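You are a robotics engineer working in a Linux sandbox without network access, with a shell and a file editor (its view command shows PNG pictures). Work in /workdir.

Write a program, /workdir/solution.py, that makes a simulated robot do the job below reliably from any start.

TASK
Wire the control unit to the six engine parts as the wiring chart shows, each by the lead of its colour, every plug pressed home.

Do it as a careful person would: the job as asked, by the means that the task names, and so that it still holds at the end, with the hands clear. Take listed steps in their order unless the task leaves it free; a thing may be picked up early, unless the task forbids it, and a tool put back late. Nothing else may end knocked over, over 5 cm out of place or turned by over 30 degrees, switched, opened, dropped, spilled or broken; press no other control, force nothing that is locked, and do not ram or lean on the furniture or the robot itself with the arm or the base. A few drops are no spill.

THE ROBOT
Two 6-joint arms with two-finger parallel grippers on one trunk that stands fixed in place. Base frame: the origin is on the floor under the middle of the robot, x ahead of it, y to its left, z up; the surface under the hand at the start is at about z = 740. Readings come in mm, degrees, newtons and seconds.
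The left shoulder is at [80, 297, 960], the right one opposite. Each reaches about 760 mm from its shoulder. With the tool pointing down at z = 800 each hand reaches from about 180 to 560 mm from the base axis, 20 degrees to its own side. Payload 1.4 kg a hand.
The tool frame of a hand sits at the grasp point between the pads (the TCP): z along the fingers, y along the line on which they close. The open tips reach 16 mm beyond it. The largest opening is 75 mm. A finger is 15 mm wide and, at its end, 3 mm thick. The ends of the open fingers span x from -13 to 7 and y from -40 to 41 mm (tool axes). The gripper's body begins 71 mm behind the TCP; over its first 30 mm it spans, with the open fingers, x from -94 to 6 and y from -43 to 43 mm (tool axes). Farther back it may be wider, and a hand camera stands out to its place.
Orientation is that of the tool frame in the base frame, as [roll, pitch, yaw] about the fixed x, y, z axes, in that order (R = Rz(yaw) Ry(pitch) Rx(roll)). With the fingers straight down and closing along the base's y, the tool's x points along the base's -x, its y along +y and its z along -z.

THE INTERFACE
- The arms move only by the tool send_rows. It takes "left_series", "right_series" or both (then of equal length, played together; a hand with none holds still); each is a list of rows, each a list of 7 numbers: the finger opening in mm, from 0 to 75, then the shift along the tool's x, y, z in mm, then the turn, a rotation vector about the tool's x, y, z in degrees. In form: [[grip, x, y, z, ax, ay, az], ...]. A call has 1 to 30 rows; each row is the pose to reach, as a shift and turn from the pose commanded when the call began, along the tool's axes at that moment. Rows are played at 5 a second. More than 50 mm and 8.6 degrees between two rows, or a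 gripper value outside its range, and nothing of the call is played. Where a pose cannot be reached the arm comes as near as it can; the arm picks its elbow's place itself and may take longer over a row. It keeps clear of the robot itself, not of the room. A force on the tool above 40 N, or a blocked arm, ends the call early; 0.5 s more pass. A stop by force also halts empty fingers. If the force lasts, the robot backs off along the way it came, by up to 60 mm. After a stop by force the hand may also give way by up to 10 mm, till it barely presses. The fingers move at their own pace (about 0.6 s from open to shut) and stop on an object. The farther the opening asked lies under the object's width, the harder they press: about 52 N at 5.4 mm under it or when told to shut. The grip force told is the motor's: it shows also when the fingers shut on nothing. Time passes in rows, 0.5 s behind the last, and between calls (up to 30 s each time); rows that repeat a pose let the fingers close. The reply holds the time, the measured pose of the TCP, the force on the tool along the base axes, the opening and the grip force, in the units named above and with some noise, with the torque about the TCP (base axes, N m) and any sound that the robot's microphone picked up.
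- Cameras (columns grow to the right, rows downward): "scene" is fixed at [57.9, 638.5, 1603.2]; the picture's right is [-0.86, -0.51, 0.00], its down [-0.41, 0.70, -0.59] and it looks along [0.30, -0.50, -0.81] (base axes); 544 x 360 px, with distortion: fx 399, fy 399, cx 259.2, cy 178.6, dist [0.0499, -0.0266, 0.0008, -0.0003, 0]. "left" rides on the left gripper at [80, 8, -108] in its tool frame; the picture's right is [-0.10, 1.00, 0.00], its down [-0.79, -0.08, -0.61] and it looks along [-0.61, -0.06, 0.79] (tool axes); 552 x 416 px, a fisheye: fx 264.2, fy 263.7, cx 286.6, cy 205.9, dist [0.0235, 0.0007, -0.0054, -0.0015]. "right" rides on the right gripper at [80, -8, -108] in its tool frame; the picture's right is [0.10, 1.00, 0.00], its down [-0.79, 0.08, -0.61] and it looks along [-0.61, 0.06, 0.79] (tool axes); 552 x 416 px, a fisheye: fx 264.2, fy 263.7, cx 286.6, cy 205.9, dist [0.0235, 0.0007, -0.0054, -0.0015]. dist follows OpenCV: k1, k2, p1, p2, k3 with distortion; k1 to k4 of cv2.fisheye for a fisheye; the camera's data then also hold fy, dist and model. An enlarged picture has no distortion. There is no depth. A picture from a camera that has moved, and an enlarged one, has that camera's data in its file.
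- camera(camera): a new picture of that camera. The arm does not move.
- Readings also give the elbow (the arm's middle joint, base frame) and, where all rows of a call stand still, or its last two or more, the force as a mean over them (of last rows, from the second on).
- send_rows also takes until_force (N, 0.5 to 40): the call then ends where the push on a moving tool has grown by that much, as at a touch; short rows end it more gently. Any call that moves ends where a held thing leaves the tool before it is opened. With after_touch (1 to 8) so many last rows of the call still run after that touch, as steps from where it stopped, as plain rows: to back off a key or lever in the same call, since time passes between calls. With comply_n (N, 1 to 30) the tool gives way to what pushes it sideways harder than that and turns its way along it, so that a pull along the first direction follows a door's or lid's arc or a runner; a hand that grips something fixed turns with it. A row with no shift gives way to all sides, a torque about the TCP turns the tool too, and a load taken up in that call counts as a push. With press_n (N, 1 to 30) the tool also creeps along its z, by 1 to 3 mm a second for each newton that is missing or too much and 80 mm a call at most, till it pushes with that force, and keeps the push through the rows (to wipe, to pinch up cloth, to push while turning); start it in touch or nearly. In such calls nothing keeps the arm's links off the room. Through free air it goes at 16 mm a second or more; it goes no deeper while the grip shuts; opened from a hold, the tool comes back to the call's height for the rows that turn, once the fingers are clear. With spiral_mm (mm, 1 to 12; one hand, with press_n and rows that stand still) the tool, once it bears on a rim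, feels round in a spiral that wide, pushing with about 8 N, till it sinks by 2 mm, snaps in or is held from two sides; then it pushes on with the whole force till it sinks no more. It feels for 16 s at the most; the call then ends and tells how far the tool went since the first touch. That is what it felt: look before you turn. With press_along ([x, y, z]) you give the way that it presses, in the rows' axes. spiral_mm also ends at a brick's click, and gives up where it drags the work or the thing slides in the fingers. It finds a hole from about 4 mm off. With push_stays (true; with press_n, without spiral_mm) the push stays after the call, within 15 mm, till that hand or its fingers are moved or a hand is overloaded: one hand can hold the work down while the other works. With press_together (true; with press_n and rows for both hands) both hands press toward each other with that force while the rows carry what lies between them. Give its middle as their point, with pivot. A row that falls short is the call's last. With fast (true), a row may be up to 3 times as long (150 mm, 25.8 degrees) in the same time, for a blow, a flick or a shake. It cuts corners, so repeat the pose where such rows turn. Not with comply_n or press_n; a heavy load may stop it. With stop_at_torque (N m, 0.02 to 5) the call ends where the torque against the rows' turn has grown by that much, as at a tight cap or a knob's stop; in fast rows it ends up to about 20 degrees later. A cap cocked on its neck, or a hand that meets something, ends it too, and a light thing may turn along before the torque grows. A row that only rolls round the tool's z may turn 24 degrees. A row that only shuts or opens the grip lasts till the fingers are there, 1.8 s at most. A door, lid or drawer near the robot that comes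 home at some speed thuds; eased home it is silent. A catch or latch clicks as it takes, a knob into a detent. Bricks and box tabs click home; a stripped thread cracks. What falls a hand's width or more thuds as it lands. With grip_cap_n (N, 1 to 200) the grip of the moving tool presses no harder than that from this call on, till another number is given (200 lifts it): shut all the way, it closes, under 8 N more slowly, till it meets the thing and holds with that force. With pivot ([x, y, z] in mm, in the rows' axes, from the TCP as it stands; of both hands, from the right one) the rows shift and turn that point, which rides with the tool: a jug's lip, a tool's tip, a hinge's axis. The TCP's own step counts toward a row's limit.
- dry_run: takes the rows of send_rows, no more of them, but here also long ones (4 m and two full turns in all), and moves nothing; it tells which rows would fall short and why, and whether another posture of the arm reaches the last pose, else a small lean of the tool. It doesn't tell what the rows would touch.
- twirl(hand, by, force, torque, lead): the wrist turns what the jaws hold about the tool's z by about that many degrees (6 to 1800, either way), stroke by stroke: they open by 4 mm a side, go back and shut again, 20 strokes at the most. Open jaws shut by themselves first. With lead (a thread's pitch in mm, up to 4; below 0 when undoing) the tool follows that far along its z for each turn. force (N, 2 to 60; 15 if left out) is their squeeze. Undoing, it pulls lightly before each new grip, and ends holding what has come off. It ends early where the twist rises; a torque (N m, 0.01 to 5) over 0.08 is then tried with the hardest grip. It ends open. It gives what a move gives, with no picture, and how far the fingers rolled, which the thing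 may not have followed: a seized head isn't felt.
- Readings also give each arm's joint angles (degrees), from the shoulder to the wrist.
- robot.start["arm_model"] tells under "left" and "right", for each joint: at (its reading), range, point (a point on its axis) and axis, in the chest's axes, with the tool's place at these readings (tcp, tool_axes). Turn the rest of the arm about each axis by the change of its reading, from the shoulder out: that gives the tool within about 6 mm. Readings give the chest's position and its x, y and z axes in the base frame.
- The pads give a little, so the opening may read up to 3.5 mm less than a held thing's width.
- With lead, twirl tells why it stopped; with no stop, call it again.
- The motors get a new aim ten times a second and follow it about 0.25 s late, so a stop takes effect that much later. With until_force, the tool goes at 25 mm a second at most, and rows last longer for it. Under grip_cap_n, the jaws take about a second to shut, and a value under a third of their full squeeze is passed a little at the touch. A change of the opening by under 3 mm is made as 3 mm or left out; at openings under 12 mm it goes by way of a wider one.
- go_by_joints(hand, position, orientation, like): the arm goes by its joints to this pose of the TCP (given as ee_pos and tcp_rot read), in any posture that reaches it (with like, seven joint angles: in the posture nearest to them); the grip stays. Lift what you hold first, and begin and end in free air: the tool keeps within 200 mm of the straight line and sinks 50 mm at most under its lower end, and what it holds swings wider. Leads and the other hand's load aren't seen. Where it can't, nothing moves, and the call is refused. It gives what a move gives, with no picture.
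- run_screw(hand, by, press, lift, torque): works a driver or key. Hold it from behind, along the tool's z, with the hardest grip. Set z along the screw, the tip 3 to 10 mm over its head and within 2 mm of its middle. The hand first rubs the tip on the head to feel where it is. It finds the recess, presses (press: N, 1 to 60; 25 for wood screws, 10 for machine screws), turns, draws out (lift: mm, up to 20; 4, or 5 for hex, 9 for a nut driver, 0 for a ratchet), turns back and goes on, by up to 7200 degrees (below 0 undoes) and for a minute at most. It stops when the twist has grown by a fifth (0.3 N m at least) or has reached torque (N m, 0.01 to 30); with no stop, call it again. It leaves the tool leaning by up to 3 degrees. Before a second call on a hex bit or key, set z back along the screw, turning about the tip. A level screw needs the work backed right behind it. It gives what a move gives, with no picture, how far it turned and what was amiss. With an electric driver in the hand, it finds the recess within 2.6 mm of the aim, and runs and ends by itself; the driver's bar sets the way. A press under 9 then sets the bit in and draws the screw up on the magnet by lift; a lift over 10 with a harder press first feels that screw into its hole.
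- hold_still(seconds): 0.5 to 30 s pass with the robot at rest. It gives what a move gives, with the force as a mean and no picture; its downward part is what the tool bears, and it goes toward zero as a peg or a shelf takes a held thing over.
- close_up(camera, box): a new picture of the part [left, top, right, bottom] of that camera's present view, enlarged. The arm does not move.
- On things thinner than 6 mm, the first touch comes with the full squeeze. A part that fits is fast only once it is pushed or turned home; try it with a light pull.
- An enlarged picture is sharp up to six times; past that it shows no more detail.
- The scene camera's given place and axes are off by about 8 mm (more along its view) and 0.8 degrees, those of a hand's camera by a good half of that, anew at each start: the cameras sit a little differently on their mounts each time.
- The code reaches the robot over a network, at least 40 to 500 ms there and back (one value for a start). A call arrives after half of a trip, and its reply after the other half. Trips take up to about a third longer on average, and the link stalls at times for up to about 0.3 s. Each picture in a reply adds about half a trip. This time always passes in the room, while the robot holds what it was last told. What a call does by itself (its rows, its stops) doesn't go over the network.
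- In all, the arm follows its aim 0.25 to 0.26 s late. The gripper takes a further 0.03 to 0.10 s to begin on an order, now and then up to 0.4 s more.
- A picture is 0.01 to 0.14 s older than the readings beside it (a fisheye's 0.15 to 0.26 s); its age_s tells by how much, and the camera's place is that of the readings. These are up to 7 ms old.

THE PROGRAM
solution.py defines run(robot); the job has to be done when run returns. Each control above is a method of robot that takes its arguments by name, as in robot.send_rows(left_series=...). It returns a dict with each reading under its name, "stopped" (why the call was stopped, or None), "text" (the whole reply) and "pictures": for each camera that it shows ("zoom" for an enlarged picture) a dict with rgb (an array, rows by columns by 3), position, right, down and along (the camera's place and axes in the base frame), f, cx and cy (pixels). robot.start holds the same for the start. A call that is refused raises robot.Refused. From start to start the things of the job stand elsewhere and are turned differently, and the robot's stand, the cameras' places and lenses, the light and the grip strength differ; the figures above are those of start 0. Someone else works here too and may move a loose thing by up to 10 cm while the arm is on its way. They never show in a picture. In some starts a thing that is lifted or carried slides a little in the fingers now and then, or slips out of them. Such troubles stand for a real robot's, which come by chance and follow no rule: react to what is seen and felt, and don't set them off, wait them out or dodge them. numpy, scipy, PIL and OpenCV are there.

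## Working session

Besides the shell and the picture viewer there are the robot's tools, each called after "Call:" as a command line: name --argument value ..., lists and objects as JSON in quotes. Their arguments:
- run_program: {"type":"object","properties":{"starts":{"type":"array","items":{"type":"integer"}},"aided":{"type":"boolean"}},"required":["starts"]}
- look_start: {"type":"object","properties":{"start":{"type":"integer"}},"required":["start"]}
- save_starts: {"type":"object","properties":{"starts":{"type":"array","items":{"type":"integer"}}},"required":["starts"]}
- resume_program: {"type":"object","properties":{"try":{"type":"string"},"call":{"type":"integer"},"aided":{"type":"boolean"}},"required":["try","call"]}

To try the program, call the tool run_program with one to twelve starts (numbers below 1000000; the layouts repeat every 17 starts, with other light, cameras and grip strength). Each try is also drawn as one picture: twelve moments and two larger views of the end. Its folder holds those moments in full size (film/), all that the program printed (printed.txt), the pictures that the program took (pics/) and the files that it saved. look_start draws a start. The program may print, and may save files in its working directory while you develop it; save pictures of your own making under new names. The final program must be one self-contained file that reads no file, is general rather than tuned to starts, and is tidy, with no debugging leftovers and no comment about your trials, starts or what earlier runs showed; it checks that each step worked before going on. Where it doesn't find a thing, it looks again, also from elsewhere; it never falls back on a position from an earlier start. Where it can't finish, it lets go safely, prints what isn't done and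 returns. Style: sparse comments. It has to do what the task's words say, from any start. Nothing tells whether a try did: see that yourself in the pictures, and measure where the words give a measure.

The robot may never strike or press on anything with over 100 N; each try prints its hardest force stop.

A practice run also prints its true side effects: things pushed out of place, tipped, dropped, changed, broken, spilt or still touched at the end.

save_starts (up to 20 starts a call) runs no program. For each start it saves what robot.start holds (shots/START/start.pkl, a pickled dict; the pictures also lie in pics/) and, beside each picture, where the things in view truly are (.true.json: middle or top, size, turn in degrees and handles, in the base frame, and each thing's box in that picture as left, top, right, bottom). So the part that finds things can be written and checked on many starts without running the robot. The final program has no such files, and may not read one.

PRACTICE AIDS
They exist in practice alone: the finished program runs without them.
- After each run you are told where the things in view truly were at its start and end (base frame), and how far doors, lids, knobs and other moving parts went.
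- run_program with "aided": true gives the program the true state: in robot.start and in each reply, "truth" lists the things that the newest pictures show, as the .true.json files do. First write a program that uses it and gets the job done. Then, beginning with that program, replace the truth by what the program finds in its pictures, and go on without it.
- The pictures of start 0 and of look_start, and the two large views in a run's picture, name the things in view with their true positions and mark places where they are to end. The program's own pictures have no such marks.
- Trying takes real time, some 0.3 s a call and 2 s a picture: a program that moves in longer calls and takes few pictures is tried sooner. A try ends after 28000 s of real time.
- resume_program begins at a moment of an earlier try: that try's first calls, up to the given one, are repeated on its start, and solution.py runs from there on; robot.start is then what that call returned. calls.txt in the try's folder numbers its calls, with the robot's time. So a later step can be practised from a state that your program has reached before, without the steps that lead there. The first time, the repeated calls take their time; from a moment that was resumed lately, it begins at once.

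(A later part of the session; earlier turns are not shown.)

```bash
cd /workdir && ls && wc -l src/*.py && cat build.sh
```

```text
__pycache__
ba.pkl
build.sh
colours.pkl
dev.py
exp
flat.pkl
ins.py
key.sh
last.sh
maps.py
mont.py
old
pics
pics.py
resume.txt
rng.sh
runs
shots
solution.py
src
start0
t1.py
t10.py
t11.py
t12.py
t13.py
t14.py
t15.py
t16.py
t17.py
t18.py
t19.py
t2.py
t20.py
t21.py
t22.py
t23.py
t24.py
t25.py
t26.py
t27.py
t28.py
t29.py
t3.py
t30.py
t31.py
t32.py
t33.py
t34.py
t35.py
t36.py
t37.py
t4.py
t5.py
t6.py
t7.py
t8.py
t9.py
v
x1.py
x2.py
  139 src/a_base.py
  215 src/b_view.py
  100 src/c_bench.py
  141 src/d_plug.py
  259 src/e_arm.py
   96 src/f_room.py
  113 src/g_map.py
   63 src/h_find.py
  122 src/i_plan.py
  186 src/j_lay.py
  411 src/k_job.py
   64 src/z_dev.py
 1909 total
#!/bin/bash
# usage: build.sh [extra file]  -> dev build
cd /workdir; cat src/[a-y]_*.py $1 src/z_dev.py > solution.py; python3 -m py_compile solution.py && wc -l solution.py
```

```bash
cd /workdir && cat src/a_*.py src/b_*.py src/c_*.py
```

```text
"""Wires the control unit to the six engine parts, one plug at a time.

Lengths are in mm and angles in radians. The bench frame has its origin in the
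middle of the row of socket mouths, x into the sockets and z up. A plug's frame
has its origin in the middle of its body, x along its nose and y across its width.
"""
from collections import Counter
from contextlib import suppress

import cv2
import numpy as np
from scipy.ndimage import gaussian_filter1d
from scipy.spatial import ConvexHull
from scipy.spatial.transform import Rotation

DEG = np.pi / 180
TABLE = 740.
SOCKET_HEIGHT = 47.
SOCKETS = {'PEDAL': 362., 'AIR': 266., 'OXYGEN': 176., '1': 100., '2': 60., '3': 20., '4': -20.,
           '5': -60., '6': -100., 'CRANK': -176., 'COIL': -258., 'THROTTLE': -362.}
CHART = {'blue': ('1', 'AIR'), 'red': ('2', 'PEDAL'), 'yellow': ('3', 'CRANK'),
         'green': ('4', 'OXYGEN'), 'orange': ('5', 'THROTTLE'), 'white': ('6', 'COIL')}
BODY = np.array([12., 10., 7.])
NOSE_TIP = 22.
WOOD = np.array([170., 125., 72.])
X, Y, Z = np.eye(3)


class Trouble(Exception):
    """A step did not work; the caller looks again and retries."""


# ---------------------------------------------------------------- geometry

def norm(v, **kw):
    return np.linalg.norm(v, axis=-1, **kw)


def unit(v):
    return v / np.maximum(norm(v, keepdims=True), 1e-12)


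def ramp(v, zero, one):
    return np.clip((v - zero) / (one - zero), 0, 1)


def wrap(angle):
    return (angle + np.pi) % (2 * np.pi) - np.pi


def turn(v):
    return cv2.Rodrigues(np.asarray(v, float))[0]


def about(axis, angle):
    c, s = np.cos(angle), np.sin(angle)
    return np.array((((1, 0, 0), (0, c, -s), (0, s, c)), ((c, 0, s), (0, 1, 0), (-s, 0, c)), ((c, -s, 0), (s, c, 0), (0, 0, 1)))[axis])


def turn_of(R):
    return Rotation.from_matrix(R).as_rotvec()


def frame(R=None, p=(0, 0, 0)):
    T = np.eye(4)
    T[:3, 3] = p
    if R is not None:
        T[:3, :3] = R
    return T


def inv(T):
    return frame(T[:3, :3].T, -T[:3, :3].T @ T[:3, 3])


def apply(T, P):
    return np.asarray(P, float) @ T[:3, :3].T + T[:3, 3]


def shifted(T, d):
    return frame(T[:3, :3], T[:3, 3] + d)


def nudged(T, x):
    return T @ frame(turn(x[3:]), x[:3])


def difference(A, B):
    """The shift and turn, in A's axes, that lead from A to B."""
    D = inv(A) @ B
    return np.r_[D[:3, 3], turn_of(D[:3, :3])]


def heading_of(T):
    return np.arctan2(T[1, 0], T[0, 0])


def tool_axes(heading, tilt):
    """Fingers down, then swung forward by tilt; the camera trails behind."""
    return turn(Z * heading) @ turn(-Y * tilt) @ np.diag([-1., 1, -1])


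def corners(lo, hi):
    return np.array([(x, y, z) for x in (lo[0], hi[0]) for y in (lo[1], hi[1]) for z in (lo[2], hi[2])], float)


def planes_of(points):
    return np.unique(ConvexHull(points).equations.round(6), axis=0)


def hidden(P, eye, planes, margin=0.):
    """Which points a convex solid hides from the eye."""
    start = planes[:, :3] @ eye + planes[:, 3] - margin
    rate = (P - eye) @ planes[:, :3].T
    t = -start / np.where(np.abs(rate) < 1e-9, 1e-9, rate)
    enter = np.where(rate < 0, t, 0).max(-1).clip(0)
    return enter < np.where(rate >= 0, t, 1).min(-1).clip(None, 1)


def box_distance(P, lo, hi):
    d = np.maximum(np.subtract(lo, P), np.subtract(P, hi))
    return norm(np.maximum(d, 0)) + np.minimum(d.max(-1), 0)


# Cuts through a finger: tool z, the x of its sloping edge, its thickness.
FINGER = [(16, -4.3, 3), (-3, -22, 6.2), (-20, -38, 10.5), (-45, -66, 20), (-62, -94, 26)]
CAMERA_BODY = ((62, -26, -140), (108, 26, -94))
HAND_BODY = ((-96, -47, -250), (7, 47, -60))


def gripper_solids(width):
    solids = [corners(*HAND_BODY)]
    for side in (1, -1):
        for pair in zip(FINGER, FINGER[1:]):
            solids.append(np.array([(x, side * (width / 2 + y), z)
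                                    for z, far, thick in pair for x in (7, far) for y in (0, thick)]))
    return solids


# ---------------------------------------------------------------- pictures

def sample(image, uv):
    flat = np.asarray(uv, np.float32).reshape(-1, 2)
    padded = np.concatenate([flat, np.zeros((-len(flat) % 1024, 2), np.float32)]).reshape(-1, 1024, 2)
    out = cv2.remap(image, padded, None, cv2.INTER_LINEAR, borderMode=cv2.BORDER_REPLICATE)
    return out.reshape((-1,) + image.shape[2:])[:len(flat)].reshape(np.shape(uv)[:-1] + image.shape[2:])


# Where each hue begins, is sure from and to, and ends, in degrees.
HUES = {'red': (-35, -20, 8, 13), 'orange': (8, 13, 23, 27), 'wood': (23, 27, 37, 41), 'yellow': (37, 41, 60, 70),
        'green': (70, 95, 160, 180), 'blue': (190, 205, 250, 270)}


def likeness(rgb, colour):
    """From 0 to 1, how well balanced pixels fit a colour."""
    hue, saturation, value = cv2.cvtColor(np.float32(rgb).reshape(1, -1, 3), cv2.COLOR_RGB2HSV).T.reshape(3, *rgb.shape[:-1])
    if colour == 'white':
        return ramp(saturation, .28, .18) * ramp(value, 100, 145)
    if colour == 'dark':
        return ramp(saturation * value / (value + 10), .42, .27) * ramp(value, 150, 105)
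    pale = .12 if colour == 'wood' else .35 if colour == 'yellow' else .22
    return np.interp((hue + 60) % 360 - 60, HUES[colour], (0, 1, 1, 0)) * ramp(saturation, pale, pale + .14) * ramp(value, 25, 50)


class View:
    """A hand camera's picture, with its lens and the state of the hand."""

    def __init__(self, picture, arm):
        self.f = np.array([picture['f'], picture.get('fy', picture['f'])], float)
        self.c = np.array([picture['cx'], picture['cy']], float)
        self.k = np.array(picture['dist']) if picture.get('model') == 'fisheye' else None
        self.size = np.array(picture['rgb'].shape[1::-1])
        u, _, vt = np.linalg.svd(np.array([picture['right'], picture['down'], picture['along']]).T)
        self.reported = frame(u @ vt, picture['position'])
        self.arm, self.q, self.width = arm, arm.q.copy(), arm.width
        self.rgb = picture['rgb'].astype(np.float32)
        if arm.gain is not None:
            self.rgb *= arm.gain.astype(np.float32)
            small = self.rgb[::4, ::4]
            wood = (likeness(small, 'wood') > .8) & (small[..., 0] > 50) & (small[..., 2] < .6 * small[..., 0])
            if wood.mean() > .06:
                self.rgb *= np.float32(np.clip(WOOD[0] / np.median(small[wood][:, 0]), .6, 1.6))
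        self.gripper = [planes_of(solid) for solid in gripper_solids(self.width)]

    @property
    def pose(self):
        return self.arm.true_pose(self.q) @ self.arm.mount

    def distort(self, t):
        u = t * t
        return 1 + u * (self.k[0] + u * (self.k[1] + u * (self.k[2] + u * self.k[3])))

    def project(self, P):
        if self.k is None:
            return P[..., :2] / np.maximum(P[..., 2:], 1e-3) * self.f + self.c
        t = np.minimum(np.arctan2(norm(P[..., :2], keepdims=True), P[..., 2:]), 1.4)
        return unit(P[..., :2]) * t * self.distort(t) * self.f + self.c

    def rays(self, uv):
        p = (np.asarray(uv, float) - self.c) / self.f
        if self.k is None:
            return unit(np.concatenate([p, np.ones_like(p[..., :1])], -1))
        r = t = np.minimum(norm(p, keepdims=True), 1.25)
        for _ in range(5):
            t = r / self.distort(t)
        return np.concatenate([unit(p) * np.sin(t), np.cos(t)], -1)

    def sees(self, P, margin=1.):
        """Which points (camera frame) lie in the picture and clear of the gripper."""
        uv = self.project(P)
        seen = (uv > 3).all(-1) & (uv < self.size - 4).all(-1) & (P[..., 2] > .52 * norm(P))
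        if margin is not None:
            mount = self.arm.mount
            in_tool = apply(mount, P)
            for planes in self.gripper:
                seen &= ~hidden(in_tool, mount[:3, 3], planes, margin)
        return seen


# Edge samples are rows of ten: point, direction, outward side and kind.
DARK_INSIDE, LIGHT_INSIDE, METAL_INSIDE, PLUG_BODY, PLUG_DARK = range(5)


def line(a, b, outward, count, kind):
    a, b = np.asarray(a, float), np.asarray(b, float)
    rows = np.empty((count, 10))
    rows[:, :3] = a + (np.arange(count)[:, None] + .5) / count * (b - a)
    rows[:, 3:] = (*unit(b - a), *outward, kind)
    return rows


def rectangle(x, y, z, width, height, counts, kind):
    w, h = width / 2, height / 2
    return np.vstack([line((x, y - w + .8, z + s * h), (x, y + w - .8, z + s * h), s * Z, counts[0], kind) for s in (1, -1)]
                     + [line((x, y + s * w, z - h + .8), (x, y + s * w, z + h - .8), s * Y, counts[1], kind) for s in (1, -1)])


def outline(middle, half, radius, eye, counts, kind):
    """The silhouette of a rounded box as seen from the eye."""
    rows, inner, axes = [np.empty((0, 10))], np.subtract(half, radius), np.eye(3)
    for a, b, c in ((0, 1, 2), (1, 2, 0), (2, 0, 1)):
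        for sb, sc in ((1, 1), (1, -1), (-1, 1), (-1, -1)):
            edge = middle + sb * inner[b] * axes[b] + sc * inner[c] * axes[c]
            v = eye - edge
            if counts[a] and (v[b] * sb > radius) != (v[c] * sc > radius):
                reach = np.arccos(min(radius / np.hypot(v[b], v[c]), 1))
                angles = np.arctan2(v[c], v[b]) + np.array([reach, -reach])
                angle = angles[np.argmax(np.cos(angles) * sb + np.sin(angles) * sc)]
                n, d = np.cos(angle) * axes[b] + np.sin(angle) * axes[c], (inner[a] - .3) * axes[a]
                rows.append(line(edge + radius * n - d, edge + radius * n + d, n, counts[a], kind))
    return np.vstack(rows)


def edge_profiles(view, T, edges, reach, colour):
    """Each edge's place in the picture, its normal, and the edge strength along that normal."""
    P, R = apply(T, edges[:, :3]), T[:3, :3]
    uv = view.project(P)
    along = unit(view.project(P + .2 * edges[:, 3:6] @ R.T) - uv)
    normal = along[:, ::-1] * [1, -1]
    normal *= np.sign(np.sum(normal * (view.project(P + .2 * edges[:, 6:9] @ R.T) - uv), 1, keepdims=True))
    steps = np.arange(-2 * reach - 6, 2 * reach + 7) / 2
    spread = np.array([-1., 0, 1])[:, None] * (1 if view.k is not None else 2)
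    rgb = sample(view.rgb, uv[:, None, None] + steps[:, None, None] * normal[:, None, None]
                 + spread * along[:, None, None]).mean(2)
    slope = 2 * gaussian_filter1d(np.log(rgb + 60), 1.5, axis=1, order=1)
    kind = edges[:, 9, None]
    if colour is None:
        strength = np.select([kind == DARK_INSIDE, kind == LIGHT_INSIDE],
                             [slope.mean(2), -slope[..., 2]], 2 * (slope[..., 0] - slope[..., 2]))
    else:
        inside = np.where(kind == PLUG_BODY, likeness(rgb, colour), likeness(rgb, 'dark'))
        strength = norm(slope) * np.roll(inside, 5, 1) * (1 - .8 * np.roll(inside, -5, 1))
    return uv, normal, steps[6:-6], strength[:, 6:-6]


def fit_edges(view, T, edges_for, spread, reaches, colour=None, prior=None):
    """Refines a pose (camera frame) against a model's edges.

    Returns the pose, the information on it and the share of edges that fit."""
    prior = T if prior is None else prior
    stiffness = np.diag(1 / np.square(spread))
    for reach in reaches:
        edges = edges_for(T)
        if len(edges) < 12:
            return T, np.zeros((6, 6)), 0.
        uv, normal, steps, strength = edge_profiles(view, T, edges, int(np.ceil(reach)) + 1, colour)
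        rows = np.arange(len(edges))
        peak = 1 + (np.minimum(strength, .12 + .1 * strength) * np.exp(-.7 * (steps / reach) ** 2))[:, 1:-1].argmax(1)
        for _ in range(3):
            peak = np.clip(peak + np.argmax([strength[rows, peak + s] for s in (-1, 0, 1)], 0) - 1, 1, len(steps) - 2)
        a, b, c = (strength[rows, peak + s] for s in (-1, 0, 1))
        found = uv + normal * (steps[peak] + .5 * np.clip(.5 * (a - c) / np.minimum(a - 2 * b + c, -1e-9), -1, 1))[:, None]
        trust = ramp(b, .008, .03)

        def misfit(pose):
            return np.sum((view.project(apply(pose, edges[:, :3])) - found) * normal, 1)

        scale = max(reach / 3, .5)
        for _ in range(4):
            r = misfit(T)
            J = np.array([(misfit(nudged(T, e)) - r) / 1e-4 for e in np.eye(6) * 1e-4]).T
            weight = trust / (1 + (r / scale) ** 2) ** 2 / (2 * scale) ** 2
            information = J.T @ (J * weight[:, None])
            T = nudged(T, np.linalg.solve(information + stiffness, stiffness @ difference(T, prior) - J.T @ (weight * r)))
    return T, information, float(np.mean((np.abs(misfit(T)) < 2 * scale) * trust))


def best_shift(view, T, edges, reach, colour=None, depths=(0,)):
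    """Moves a model across and along the line of sight so that the most edges fall on edges in the picture."""
    if len(edges) < 12:
        return T
    middle = apply(T, edges[:, :3]).mean(0)
    centre, scales = view.project(middle), -np.array(depths) / (norm(middle) + depths)
    growth = np.abs(scales).max() * norm(view.project(apply(T, edges[:, :3])) - centre).max()
    uv, normal, steps, strength = edge_profiles(view, T, edges, int(1.5 * reach + growth) + 2, colour)
    strength = gaussian_filter1d(np.clip(strength, 0, .08), 1 + reach / 8, axis=1)
    grid = np.stack(np.meshgrid(*2 * [np.linspace(-reach, reach, 33)]), -1).reshape(-1, 2)
    offsets = grid @ normal.T + scales[:, None, None] * np.sum((uv - centre) * normal, 1)
    score = strength[np.arange(len(edges)), np.rint(2 * (offsets - steps[0])).astype(int)].sum(-1)
    depth, shift = np.unravel_index((score * (1 - .1 * (norm(grid) / reach) ** 2)).argmax(), score.shape)
    a, b = view.rays([centre, centre + grid[shift]])
    return frame(turn(np.cross(a, b))) @ shifted(T, a * depths[depth])


def finger_edges(width, eye):
    rows = []
    for s in (1, -1):
        y = s * width / 2
        rows += [line((7, y + s * 2.97, 15), (7, y + s * 6.02, -2), s * Y, 10, DARK_INSIDE),
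                 line((7, y + s * 6.42, -5), (7, y + s * 9.52, -18), s * Y, 6, DARK_INSIDE),
                 line((7, y + s * .5, 16), (7, y + s * 2, 16), Z, 6, DARK_INSIDE)]
        if s * eye[1] < width / 2 - 4:
            rows += [line((-5.25, y + s * .05, 15), (-24.7, y + s * .53, -6), -s * Y, 10, DARK_INSIDE),
                     line((5.5, y, 16), (-2.7, y, 16), -s * Y + .1 * Z, 4, DARK_INSIDE)]
    return np.vstack(rows)


def fit_fingers(view):
    """Where the camera sits in the tool frame, from a picture of the fingertips."""
    start = inv(view.arm.mount)

    def edges_for(T):
        edges = finger_edges(view.width, inv(T)[:3, 3])
        return edges[view.sees(apply(T, edges[:, :3]), None)]

    fits = []
    for depth in (0, -5, 5, -10, 10):
        T = shifted(start, Z * depth)
        T = shifted(start, best_shift(view, T, edges_for(T), 70)[:3, 3] - start[:3, 3])
        fits.append(fit_edges(view, T, edges_for, [8] * 3 + [.002] * 3, (12, 8, 5, 3, 2), prior=start))
    T, _, share = max(fits, key=lambda fit: fit[2])
    return inv(T)[:3, 3], share


# ---------------------------------------------------------------- the bench in pictures

PLUG_SOLID = planes_of(corners((-22, -10, -7), (12, 10, 7)))
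SOCKET_SOLID = planes_of(corners((0, -12, -9), (14, 12, 9)))
BENCH_EDGES = np.vstack(
    [rectangle(13.9, y, 21, 18.15, 16.15, (4, 4), LIGHT_INSIDE) if name.isdigit()
     else rectangle(13.8, y, 24, 64.15, 17.15, (10, 4), LIGHT_INSIDE) for name, y in SOCKETS.items()]
    + [line((7, -390, -47), (7, 390, -47), -Z, 70, METAL_INSIDE)])


def bench_edges(view, T, plugs):
    """The bench's visible edges; plugs are the poses (bench frame) of plugs in front of it."""
    eye = inv(T)[:3, 3]
    near = [y for y in SOCKETS.values() if norm(eye - Y * y) < 480]
    rows = [BENCH_EDGES]
    for y in near:
        rows.append(outline(np.array([7.93, y, 0]), (7.93, 12.15, 9.23), 3, eye, (3, 6, 4), DARK_INSIDE))
        if view.k is None:
            rows.append(rectangle(2.45, y, 0, 13.2, 7.2, (4, 2), DARK_INSIDE)[4:])
    edges = np.vstack(rows)
    sight = unit(eye - edges[:, :3])
    edges = edges[(norm(eye - edges[:, :3]) < 480) & (sight[:, 0] < -.3) & view.sees(apply(T, edges[:, :3]), 1.5)]
    seen = np.ones(len(edges), bool)
    for y in near:
        own = (edges[:, 9] == DARK_INSIDE) & (np.abs(edges[:, 1] - y) < 15)
        seen &= own | ~hidden(edges[:, :3] - Y * y, eye - Y * y, SOCKET_SOLID, .5)
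    for plug in plugs:
        seen &= ~hidden(apply(inv(plug), edges[:, :3]), apply(inv(plug), eye), PLUG_SOLID, 1.)
    return edges[seen]


def fit_bench(view, T, plugs=(), slack=6.):
    """Refines the bench's pose in the camera frame; slack is how far off it may be."""
    def edges_for(pose):
        return bench_edges(view, pose, plugs)

    edges = edges_for(T)
    if len(edges) < 16:
        return T, np.zeros((6, 6)), 0.
    middle = frame(p=np.median(edges[:, :3], 0))
    reach = slack * view.f[0] / np.percentile(norm(apply(T, edges[:, :3])), 30)
    start = best_shift(view, T, edges, reach)

    def centred(pose):
        rows = edges_for(pose @ inv(middle))
        rows[:, :3] -= middle[:3, 3]
        return rows

    reaches = (5, 4, 3, 2, 1.5) if view.k is not None else (10, 6, 4, 3, 2)
    pose, information, share = fit_edges(view, start @ middle, centred, [slack] * 3 + [slack / 250] * 3, reaches,
                                         prior=T @ middle)
    lever = np.eye(6)
    lever[:3, 3:] = np.cross(middle[:3, 3], np.eye(3))
    return pose @ inv(middle), lever.T @ information @ lever, share


def search_bench(view):
    """Finds the bench in a wide picture with no guess of where it stands."""
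    grey = np.log(cv2.GaussianBlur(view.rgb.mean(2), (0, 0), 1.5) + 20)
    dark = cv2.morphologyEx(grey, cv2.MORPH_BLACKHAT, np.ones((27, 27), np.uint8))
    dark = cv2.GaussianBlur(dark * likeness(cv2.GaussianBlur(view.rgb, (0, 0), 1.5), 'dark'), (0, 0), 3)
    rows, columns = np.nonzero((dark == cv2.dilate(dark, np.ones((13, 13), np.uint8))) & (dark > .2))
    camera, level = view.pose, TABLE + SOCKET_HEIGHT
    eye, rays = camera[:3, 3], view.rays(np.c_[columns, rows])
    lines = rays @ camera[:3, :3].T
    spots = eye + lines * ((level - eye[2]) / np.minimum(lines[:, 2], -.05))[:, None]
    keep = np.nonzero(view.sees(rays * 300, 4.) & (norm(spots - eye) < 700) & (spots[:, 0] > 350))[0]
    keep = keep[np.argsort(-dark[rows[keep], columns[keep]])][:30]
    ys = np.array(list(SOCKETS.values()))
    first, second = (index.ravel() for index in np.triu_indices(len(ys), 2))
    guesses = []
    for a in keep:
        for b in keep:
            if not 70 < spots[a, 1] - spots[b, 1] < 450 or abs(spots[a, 0] - spots[b, 0]) > 160:
                continue
            for ratio in np.linspace(.86, 1.16, 7):
                step = (spots[a] - eye) - (spots[b] - eye) * ratio
                scale = (ys[first] - ys[second]) / norm(step)
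                way = unit(step)
                for i in np.nonzero(np.abs(np.log(scale * ratio ** .5)) < .22)[0] if abs(way[2]) < .12 and way[1] > .85 else ():
                    inward = unit(np.cross(way, Z))
                    guesses.append(frame(np.c_[inward, way, np.cross(inward, way)],
                                         eye + (spots[a] - eye) * scale[i] - way * ys[first[i]] - 3 * inward))
    if not guesses:
        return None
    poses = inv(camera) @ np.array(guesses)
    mouths = np.c_[np.full(len(ys), 3.), ys, np.zeros(len(ys))]
    places = np.einsum('nij,kj->nki', poses[:, :3, :3], np.r_[mouths, mouths + (11, 20, 0), mouths + (11, 0, -24)])
    values = sample(np.minimum(dark, .5), view.project(places + poses[:, None, :3, 3])).reshape(len(poses), 3, -1)
    score = np.clip(values[:, 0] - values[:, 1:].mean(1), -.1, .3).sum(1)
    fits = []
    for _ in range(8):
        best = score.argmax()
        fits.append(fit_bench(view, poses[best], slack=12))
        score[norm(poses[:, :3, 3] - poses[best, :3, 3]) < 14] = -np.inf
    T, _, _ = max(fits, key=lambda fit: fit[2])
    fits = [fit_bench(view, T @ frame(p=Y * shift), slack=8) for shift in (0, 40, -40, 80, -80)]
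    return max(fits, key=lambda fit: fit[2])
```

```bash
cd /workdir && cat src/d_*.py src/e_*.py
```

```text
# ---------------------------------------------------------------- plugs in pictures

def ring(x, radius):
    angles = np.arange(8) * np.pi / 4
    return np.c_[np.full(8, x), radius * np.cos(angles), radius * np.sin(angles)]


# The convex pieces of a plug from its cable to its nose: where each ends, its corners, whether it is coloured.
PLUG_PIECES = [(-22, np.r_[ring(-30, 2.3), ring(-22, 2.3)], True), (-12, np.r_[ring(-22, 3.2), ring(-12, 5)], False),
               (12, corners(.5 - BODY, BODY - .5), True), (22, corners((12, -6.5, -3.5), (22, 6.5, 3.5)), False)]
BODY_SOLID = planes_of(corners(-BODY, BODY))
TAIL_SOLID = planes_of(np.r_[ring(-40, 3), ring(-22, 3.4), ring(-12, 5.2)])
NOSE_SOLID = planes_of(PLUG_PIECES[3][1])


def plug_edges(view, T, seated=False):
    eye = inv(T)[:3, 3]
    body = outline(np.zeros(3), (12.1, 10.03, 7.05), 1.75, eye, (12, 12, 7), PLUG_BODY)
    body = body[~hidden(body[:, :3], eye, TAIL_SOLID, .5) & ~hidden(body[:, :3], eye, NOSE_SOLID, -.1)]
    rows = [np.empty((0, 10))]
    if not seated:
        rows += [outline(X * 16, (5.95, 6.55, 3.5), radius, eye, counts, PLUG_DARK) for radius, counts in ((0, (5, 0, 0)), (1.2, (0, 7, 0)))]
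    facing, offset = np.arctan2(eye[2], eye[1]), np.hypot(eye[1], eye[2])
    span = np.arccos(np.clip((5 + .175 * (eye[0] + 12)) / offset, -1, 1))
    if .1 < span < 3:
        for angle in (facing + span, facing - span):
            u = np.cos(angle) * Y + np.sin(angle) * Z
            rows.append(line(5 * u - 12 * X, 3.25 * u - 22 * X, u, 5, PLUG_DARK))
    if eye[0] < -.3 * offset:
        for angle in facing + span * np.linspace(-.85, .85, 11):
            u = np.cos(angle) * Y + np.sin(angle) * Z
            rows.append(np.r_[4.95 * u - 12.1 * X, np.cross(X, u), u, PLUG_DARK][None])
    dark = np.vstack(rows)
    dark = dark[(np.abs(dark[:, 0]) > 12) & ~hidden(dark[:, :3] + .7 * dark[:, 6:9] * (dark[:, :1] > 0), eye, BODY_SOLID)]
    edges = np.r_[body, dark[(dark[:, 0] < 21) | (np.abs(dark[:, 1]) < 5.3)]]
    return edges[view.sees(apply(T, edges[:, :3]), .2)]


class Patch:
    """A small square of a picture round a point, resampled for matching whole plugs."""

    def __init__(self, view, point, colour, half=42., count=70):
        self.view, self.count = view, count
        across = unit(np.cross(Y, point))
        self.axes = np.array([across, np.cross(unit(point), across), unit(point)])
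        self.f = norm(point) * count / (2 * half)
        grid = (np.stack(np.meshgrid(*2 * [np.arange(count)]), -1) - count / 2) / self.f
        points = np.dstack([grid, np.ones((count, count))]) @ self.axes * norm(point)
        blur = .4 * view.f[0] / self.f
        rgb = sample(cv2.GaussianBlur(view.rgb, (0, 0), blur) if blur > 1 else view.rgb, view.project(points))
        self.seen = view.sees(points, .5).astype(np.float32)
        self.coloured = likeness(rgb, colour).astype(np.float32)
        self.dark = likeness(rgb, 'dark').astype(np.float32)

    def labels(self, T):
        """0 for background, then 1 to 4 for the plug's pieces."""
        labels, eye_x = np.zeros((self.count,) * 2, np.uint8), inv(T)[0, 3]
        nearest = min(sum(eye_x > piece[0] for piece in PLUG_PIECES), 3)
        for i in sorted(range(4), key=lambda i: -abs(i - nearest)):
            P = apply(T, PLUG_PIECES[i][1]) @ self.axes.T
            uv = np.rint(16 * (P[:, :2] / P[:, 2:] * self.f + self.count / 2)).astype(np.int32)
            cv2.fillConvexPoly(labels, cv2.convexHull(uv), i + 1, shift=4)
        return labels

    def match(self, T, reach):
        """How well a plug fits near this pose, up to 1, and the pose moved to where it fits best."""
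        labels = self.labels(T)
        rim = (cv2.dilate(labels, np.ones((7, 7), np.uint8)) > 0) & (labels == 0)
        rim &= cv2.dilate((labels == 1).astype(np.uint8), np.ones((9, 9), np.uint8)) == 0
        body, dark = (labels == 3) + .7 * (labels == 1), (labels == 2) | (labels == 4)
        pad = int(np.ceil(reach * self.f / norm(T[:3, 3])))
        total = 0
        for image, weights in ((2 * self.coloured - 1, body), (2 * self.dark - 1, 1.3 * dark),
                               (self.coloured, -.9 * rim - .5 * dark), (self.dark, -.3 * rim)):
            total = total + cv2.matchTemplate(np.pad(image * self.seen, pad), weights.astype(np.float32), cv2.TM_CCORR)
        row, column = np.unravel_index(total.argmax(), total.shape)
        step = np.array([column - pad, row - pad]) @ self.axes[:2] * norm(T[:3, 3]) / self.f
        return total.max() / (body.sum() + 1.3 * dark.sum()), shifted(T, step)


def lying(place, heading, pitch=0., roll=0., lift=0.):
    """The pose of a plug that rests on the table, or this much above it."""
    R = about(2, heading) @ about(1, pitch) @ about(0, roll)
    return frame(R, (*place[:2], TABLE + lift + np.abs(R[2]) @ (BODY - 1.5) + 1.5))


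def at_height(camera, point, z):
    """Where the line of sight through a point (camera frame) reaches a height."""
    way = camera[:3, :3] @ unit(point)
    return camera[:3, 3] + way * (z - camera[2, 3]) / min(way[2], -.02)


def match_lying(view, point, colour, reach):
    """The best fits of a plug near a point, lying flat and lying anyhow: their scores and poses (camera frame)."""
    camera = view.pose
    patch = Patch(view, apply(inv(camera), point), colour, 34. + reach)

    def attempt(point, state, reach):
        T = lying(X, *np.multiply(state, (DEG, DEG, DEG, 1)))
        T[:3, 3] = at_height(camera, point, T[2, 3])
        score, T = patch.match(inv(camera) @ T, reach)
        return score - np.abs(state[1:]) @ (.0012, .0008, .002), T, state

    def best(fits):
        return max(fits, key=lambda fit: fit[0])

    fits = [attempt(apply(inv(camera), point), np.array([heading, 0, 0, 0.]), reach) for heading in range(0, 360, 15)]
    first = best(fits)
    flat = best(attempt(first[1][:3, 3], first[2] + (change, 0, 0, 0), 3) for change in (-8, -4, 0, 4, 8))
    free = []
    for fit in flat, best(fit for fit in fits if np.cos((fit[2][0] - first[2][0]) * DEG) < .7):
        for index, changes in ((3, (6, 12, 20)), (2, (-25, 25, -50, 50, -70, 70, 90)), (1, (-12, 12, -25, 25)), (0, (-7, 7)),
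                               (2, (-12, 12)), (1, (-7, 7)), (3, (-3, 3)), (0, (-4, 4))):
            states = [fit[2] + change * np.eye(4)[index] for change in changes]
            fit = best([fit] + [attempt(fit[1][:3, 3], state, 3) for state in states if state[3] >= 0])
        free.append(fit)
    return flat[:2], best(free)[:2]


def match_held(view, T, colour):
    """The best fit of a plug that may have slid or tipped between the fingers: its score and pose."""
    patch = Patch(view, T[:3, 3], colour)
    fit = patch.match(T, 9)
    for changes in ((-20, -10, 10, 20), (-5, 5)):
        fits = [patch.match(fit[1] @ frame(about(1, change * DEG)), 4) for change in changes]
        fit = max([fit] + [(score - .03, pose) for score, pose in fits], key=lambda fit: fit[0])
    return fit


def fit_plug(view, T, colour, spread, slack=2., prior=None, seated=False):
    """Refines a plug's pose (camera frame) in an enlarged picture; returns it and the share of edges that fit."""
    def edges_for(pose):
        return plug_edges(view, pose, seated)

    size = view.f[0] / norm(T[:3, 3])
    start = best_shift(view, T, edges_for(T), slack * size, colour, np.linspace(-4, 4, 9) * slack)
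    reaches = np.maximum(size * np.array([1.4, 1, .7, .5, .35, .35]), 2)
    fit, _, share = fit_edges(view, frame(T[:3, :3], start[:3, 3]), edges_for, spread, reaches, colour, T if prior is None else prior)
    return fit, share


# ---------------------------------------------------------------- arms

JOINTS = [0, 1, 3, 4, 5, 6]
STIFFNESS = np.array([80, 80, 80, 10, 10, 10]) * 1000.
FRICTION = np.array([.26, .62, .62, .36, .4, .38]) * DEG
# An arm's errors: joint offsets, sag under load, the camera's shift and turn on its mount, a shift of the whole arm.
USUAL_ERRORS = np.r_[np.zeros(7), [.35 * DEG] * 3, np.zeros(11)]
ERROR_SPREAD = np.r_[[.4 * DEG] * 3, [3 * DEG] * 3, [.25 * DEG] * 6, [5.] * 3, [.5 * DEG] * 3, [20.] * 3]


class Arm:
    """One arm: its kinematics, what is known of its errors, and its motion.

    Joint angles are the motors' readings; poses are true ones unless named otherwise."""

    def __init__(self, robot, name):
        self.robot, self.name = robot, name
        self.side = 1 if name == 'left' else -1
        model = robot.start['arm_model'][name]
        points = np.array(model['point'])[JOINTS] + robot.start['chest position']
        self.signs = np.array([-self.side, 1, 1, 1, -self.side, -self.side])
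        self.zero = np.array([0, 0, 0, 0, 90, 0])
        self.limits = np.sort(self.angles(np.array(model['range']).T), 0)
        q = self.angles(model['at'])
        self.base = np.r_[points[0, :2], points[1, 2]]
        self.offset = norm(points[1] - self.base)
        self.upper, self.fore = norm(np.diff(points[1:4], axis=0))
        self.crook = q[1] + q[2] - np.arccos((points[3, 2] - points[2, 2]) / self.fore)
        self.link = (points[4] - points[3]) @ about(2, q[0]) @ about(1, q[1:4].sum()) @ Z
        self.reach = np.zeros(3)
        wrist = self.forward(q)
        self.reach = apply(inv(wrist), np.add(model['tcp'], robot.start['chest position'])) * (1, 0, 1)
        self.errors = USUAL_ERRORS.copy()
        self.gain = None
        self.read(robot.start)
        self.aim = self.q.copy()
        self.grip, self.synced, self.way = 75., False, np.zeros(6)
        self.partner, self.sounds = None, ''
        self.lens = View(robot.start['pictures'][name], self)
        self.given_mount = inv(self.forward(self.q)) @ self.lens.reported
        table = apply(inv(self.lens.reported), np.mgrid[240:450:5, -200:400:5, TABLE:TABLE + 1].reshape(3, -1).T)
        self.gain = WOOD / np.median(sample(self.lens.rgb, self.lens.project(table[self.lens.sees(table, 8.)])), 0)

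    def angles(self, degrees):
        return (np.asarray(degrees, float)[..., JOINTS] - self.zero) * self.signs * DEG

    def chain(self, q):
        """The tool's pose and each joint's point and axis."""
        R = about(2, q[0])
        shoulder = self.base + R[:, 0] * self.offset
        elbow = shoulder + R @ about(1, q[1])[:, 2] * self.upper
        pitch = elbow + R @ about(1, q[1] + q[2] - self.crook)[:, 2] * self.fore
        link = R @ about(1, q[1] + q[2] + q[3])
        wrist = pitch + link[:, 2] * self.link
        tool = link @ about(0, q[4]) @ about(2, q[5])
        return (frame(tool, wrist + tool @ self.reach), np.array([self.base, shoulder, elbow, pitch, wrist, wrist]),
                np.array([Z, R[:, 1], R[:, 1], R[:, 1], link[:, 0], tool[:, 2]]))

    def forward(self, q):
        return self.chain(q)[0]

    def jacobian(self, q, point):
        _, points, axes = self.chain(q)
        return np.r_[np.cross(axes, point - points).T, axes.T]

    def inverse(self, T):
        wrist = T[:3, 3] - T[:3, :3] @ self.reach - self.base
        azimuth = np.arctan2(wrist[1], wrist[0])
        M = about(2, -azimuth) @ T[:3, :3]
        pitch = np.arctan2(M[0, 2], M[2, 2]) % (2 * np.pi)
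        out = np.hypot(*wrist[:2]) - self.offset - self.link * np.sin(pitch)
        up = wrist[2] - self.link * np.cos(pitch)
        cosine = (out ** 2 + up ** 2 - self.upper ** 2 - self.fore ** 2) / (2 * self.upper * self.fore)
        bend = np.arccos(np.clip(cosine, -1, 1))
        lift = np.arctan2(out, up) - np.arctan2(self.fore * np.sin(bend), self.upper + self.fore * np.cos(bend))
        elbow = bend + self.crook
        return np.array([azimuth, lift, elbow, pitch - lift - elbow, -np.arcsin(np.clip(M[1, 2], -1, 1)),
                         np.arctan2(M[1, 0], M[1, 1])])

    def room(self, q):
        """The least angle left to a joint's limit, to a stretched elbow or to the robot's own body."""
        return min((q - self.limits[0]).min(), (self.limits[1] - q).min(), q[2] - self.crook - 14 * DEG,
                   146 * DEG - q[2], 61 * DEG + self.side * q[0])

    def loads(self, q):
        T, points, axes = self.chain(q)
        lever = T[:3, 3] - T[:3, :3] @ self.reach / 2 - points
        return (axes[:, 1] * lever[:, 0] - axes[:, 0] * lever[:, 1]) / 400

    def bent(self, q):
        return self.errors[:6] + self.errors[6:12] * self.loads(q)

    def true_pose(self, q):
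        return shifted(self.forward(q + self.bent(q)), self.errors[18:])

    def solve(self, T):
        q = self.inverse(shifted(T, -self.errors[18:]))
        return q - self.bent(q - self.bent(q))

    @property
    def pose(self):
        return self.true_pose(self.q)

    @property
    def mount(self):
        return frame(turn(self.errors[15:18]) @ self.given_mount[:3, :3], self.given_mount[:3, 3] + self.errors[12:15])

    def read(self, reply):
        turned = Rotation.from_euler('xyz', reply[self.name + '_tcp_rot'], degrees=True).as_matrix()
        self.q = self.inverse(frame(turned, reply[self.name + '_ee_pos']))
        self.width = reply[self.name + '_width']
        self.force = np.array(reply[self.name + '_force'])
        self.readings = [float(angle) for angle in reply[self.name + '_joint angles']]

    def call(self, control, **arguments):
        try:
            reply = getattr(self.robot, control)(**arguments)
        except self.robot.Refused as refusal:
            raise Trouble(f'the {self.name} arm refused: {refusal}') from None
        self.sounds += str(reply.get('heard') or '')
        if reply.get('heard'): log('HEARD', reply['heard'])
        return reply

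    def heard(self, sound):
        """Whether this sound has come since the last time of asking."""
        came, self.sounds = sound in self.sounds, self.sounds.replace(sound, '')
        return came

    def play(self, aims, grip=None):
        """Commands these joint angles, one a row."""
        self.grip = self.grip if grip is None else grip
        aims = [step for a, b in zip([self.aim] + aims, aims) for step in self.steps(a, b, 40)]
        for first in range(0, len(aims), 30):
            part, start = aims[first:first + 30], self.forward(self.aim)
            rows = [[float(v) for v in (self.grip, *difference(start, self.forward(q)) / (1, 1, 1, DEG, DEG, DEG))] for q in part]
            reply = self.call('send_rows', **{self.name + '_series': rows})
            self.read(reply)
            self.aim = part[-1].copy()
            if reply['stopped'] or 'out of reach' in reply['text']:
                for arm in (self, self.partner) if reply['stopped'] else (self,):
                    arm.read(reply)
                    arm.aim, arm.synced = arm.q.copy(), False
                raise Trouble(f'the {self.name} arm stopped short: {reply["stopped"] or "out of reach"}')

    def sync(self):
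        """Rows count from the commanded pose, so after a stop it is set anew, in free air."""
        T = self.forward(self.q)
        turned = Rotation.from_matrix(T[:3, :3]).as_euler('xyz', degrees=True)
        q = self.q
        reply = self.call('go_by_joints', hand=self.name, position=T[:3, 3].tolist(), orientation=turned.tolist(), like=self.readings)
        self.read(reply)
        self.aim, self.synced = q, not reply['stopped']

    def steps(self, start, end, stride):
        """Joint angles from start to end, with the tool moving by stride (mm) at most."""
        move = difference(self.forward(start), self.forward(end))
        count = int(max(norm(move[:3]), 300 * norm(move[3:]), 300 * np.abs(end - start).max()) / stride) + 1
        return [start + (end - start) * k / count for k in range(1, count + 1)]

    def follow(self, path, grip=None, stride=30., rest=0):
        """Moves through these joint angles, aiming ahead by what friction holds each joint back."""
        aims, at = [], self.q
        for q in path:
            self.way = np.where(np.abs(q - at) > .3 * DEG, np.sign(q - at), self.way)
            aims += [step + self.way * FRICTION for step in self.steps(at, q, stride)]
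            at = q
        self.play(aims + aims[-1:] * rest, grip)

    def glide(self, T, grip=None, stride=5.):
        q = self.solve(T)
        if self.room(q) < -2 * DEG:
            raise Trouble(f'the {self.name} arm cannot reach that far')
        self.follow([q], grip, stride)

    def creep(self, shift, stride=3.):
        """Shifts the command without turning it, so that joints which keep their direction keep their lag."""
        start, count = self.forward(self.aim), int(norm(shift) / stride) + 1
        self.play([self.inverse(shifted(start, shift * k / count)) for k in range(1, count + 1)])

    def leaning(self, q, point, force):
        """The aim at which the soft joints, standing at q, press a point of the tool with this force."""
        return q + self.jacobian(q, apply(self.forward(q), point))[:3].T @ force / STIFFNESS

    def set_grip(self, grip):
        self.play([self.aim] * 4, grip)

    def look(self):
        return View(self.call('camera', camera=self.name)['pictures'][self.name], self)

    def zoom(self, point, half):
        """An enlarged picture of what lies within half (mm) of a point in the camera frame."""
        u, v = self.lens.project(np.asarray(point, float))
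        reach = max(half * self.lens.f[0] / norm(point), 44)
        width, height = self.lens.size
        u, v = np.clip(u, reach, width - reach), np.clip(v, reach, height - reach)
        box = [int(round(value)) for value in (u - reach, v - reach, u + reach, v + reach)]
        return View(self.call('close_up', camera=self.name, box=box)['pictures']['zoom'], self)


class Calibration:
    """The bench's place and both arms' errors, from every sight of the bench so far."""

    PLAY = .15 * DEG

    def __init__(self, arms):
        self.arms, self.sights, self.fingers = arms, [], {}
        self.bench = None

    def count(self, arm):
        return sum(sight[0] is arm for sight in self.sights)

    def add(self, view, T, information):
        if self.bench is None:
            seen = view.pose @ T
            self.bench = frame(turn(Z * heading_of(seen)), (*seen[:2, 3], TABLE + SOCKET_HEIGHT))
        covariance = 2 * np.linalg.inv(information + 1e-6 * np.eye(6))
        covariance[4, 4] += (1.5 * DEG) ** 2
        self.sights.append((view.arm, view.q, T, covariance))
        self.update(4 if self.count(view.arm) < 6 else 1)

    def update(self, rounds):
        size = len(USUAL_ERRORS)
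        for _ in range(rounds):
            spread = np.r_[1e3, 1e3, 1, ERROR_SPREAD, ERROR_SPREAD]
            A = np.diag(1 / spread ** 2)
            b = np.concatenate([np.zeros(3)] + [USUAL_ERRORS - arm.errors for arm in self.arms]) / spread ** 2
            for n, arm in enumerate(self.arms):
                own = 3 + n * size + np.arange(size)
                for J, r, weight in self.evidence(arm):
                    index = np.r_[:3, own]
                    A[np.ix_(index, index)] += J.T @ weight @ J
                    b[index] += J.T @ weight @ r
            step = np.linalg.solve(A, b)
            self.bench = frame(turn(Z * step[2]) @ self.bench[:3, :3], self.bench[:3, 3] + (*step[:2], 0))
            for arm, change in zip(self.arms, step[3:].reshape(2, -1)):
                arm.errors = arm.errors + change

    def evidence(self, arm):
        """Each measurement's derivatives (by the bench's place and the arm's errors), misfit and weight."""
        q = arm.lens.q
        read = arm.forward(q)[:3, 3]
        joints = arm.jacobian(q, read)[:3]
        yield (np.c_[np.zeros((3, 3)), joints, joints * arm.loads(q), np.zeros((3, 6)), np.eye(3)],
               read - arm.true_pose(q)[:3, 3], np.eye(3) / 6 ** 2)
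        if arm in self.fingers:
            yield np.eye(24)[15:18], self.fingers[arm] - arm.mount[:3, 3], np.eye(3) / .3 ** 2
        for q, T, covariance in (sight[1:] for sight in self.sights if sight[0] is arm):
            tool = arm.true_pose(q)
            camera = tool @ arm.mount
            seen, axes = camera @ T, tool[:3, :3]
            back = np.kron(np.eye(2), seen[:3, :3].T)
            joints = back @ arm.jacobian(q + arm.bent(q), seen[:3, 3] - arm.errors[18:])
            mount = back @ np.block([[axes, np.cross(axes.T, seen[:3, 3] - camera[:3, 3]).T], [np.zeros((3, 3)), axes]])
            weight = np.linalg.inv(covariance + self.PLAY ** 2 * joints @ joints.T)
            r = difference(seen, self.bench)
            yield (np.c_[-back[:, [0, 1, 5]], joints, joints * arm.loads(q), mount, back[:, :3]], r,
                   weight / (1 + r @ weight @ r / 30 * (self.count(arm) > 5)))
```

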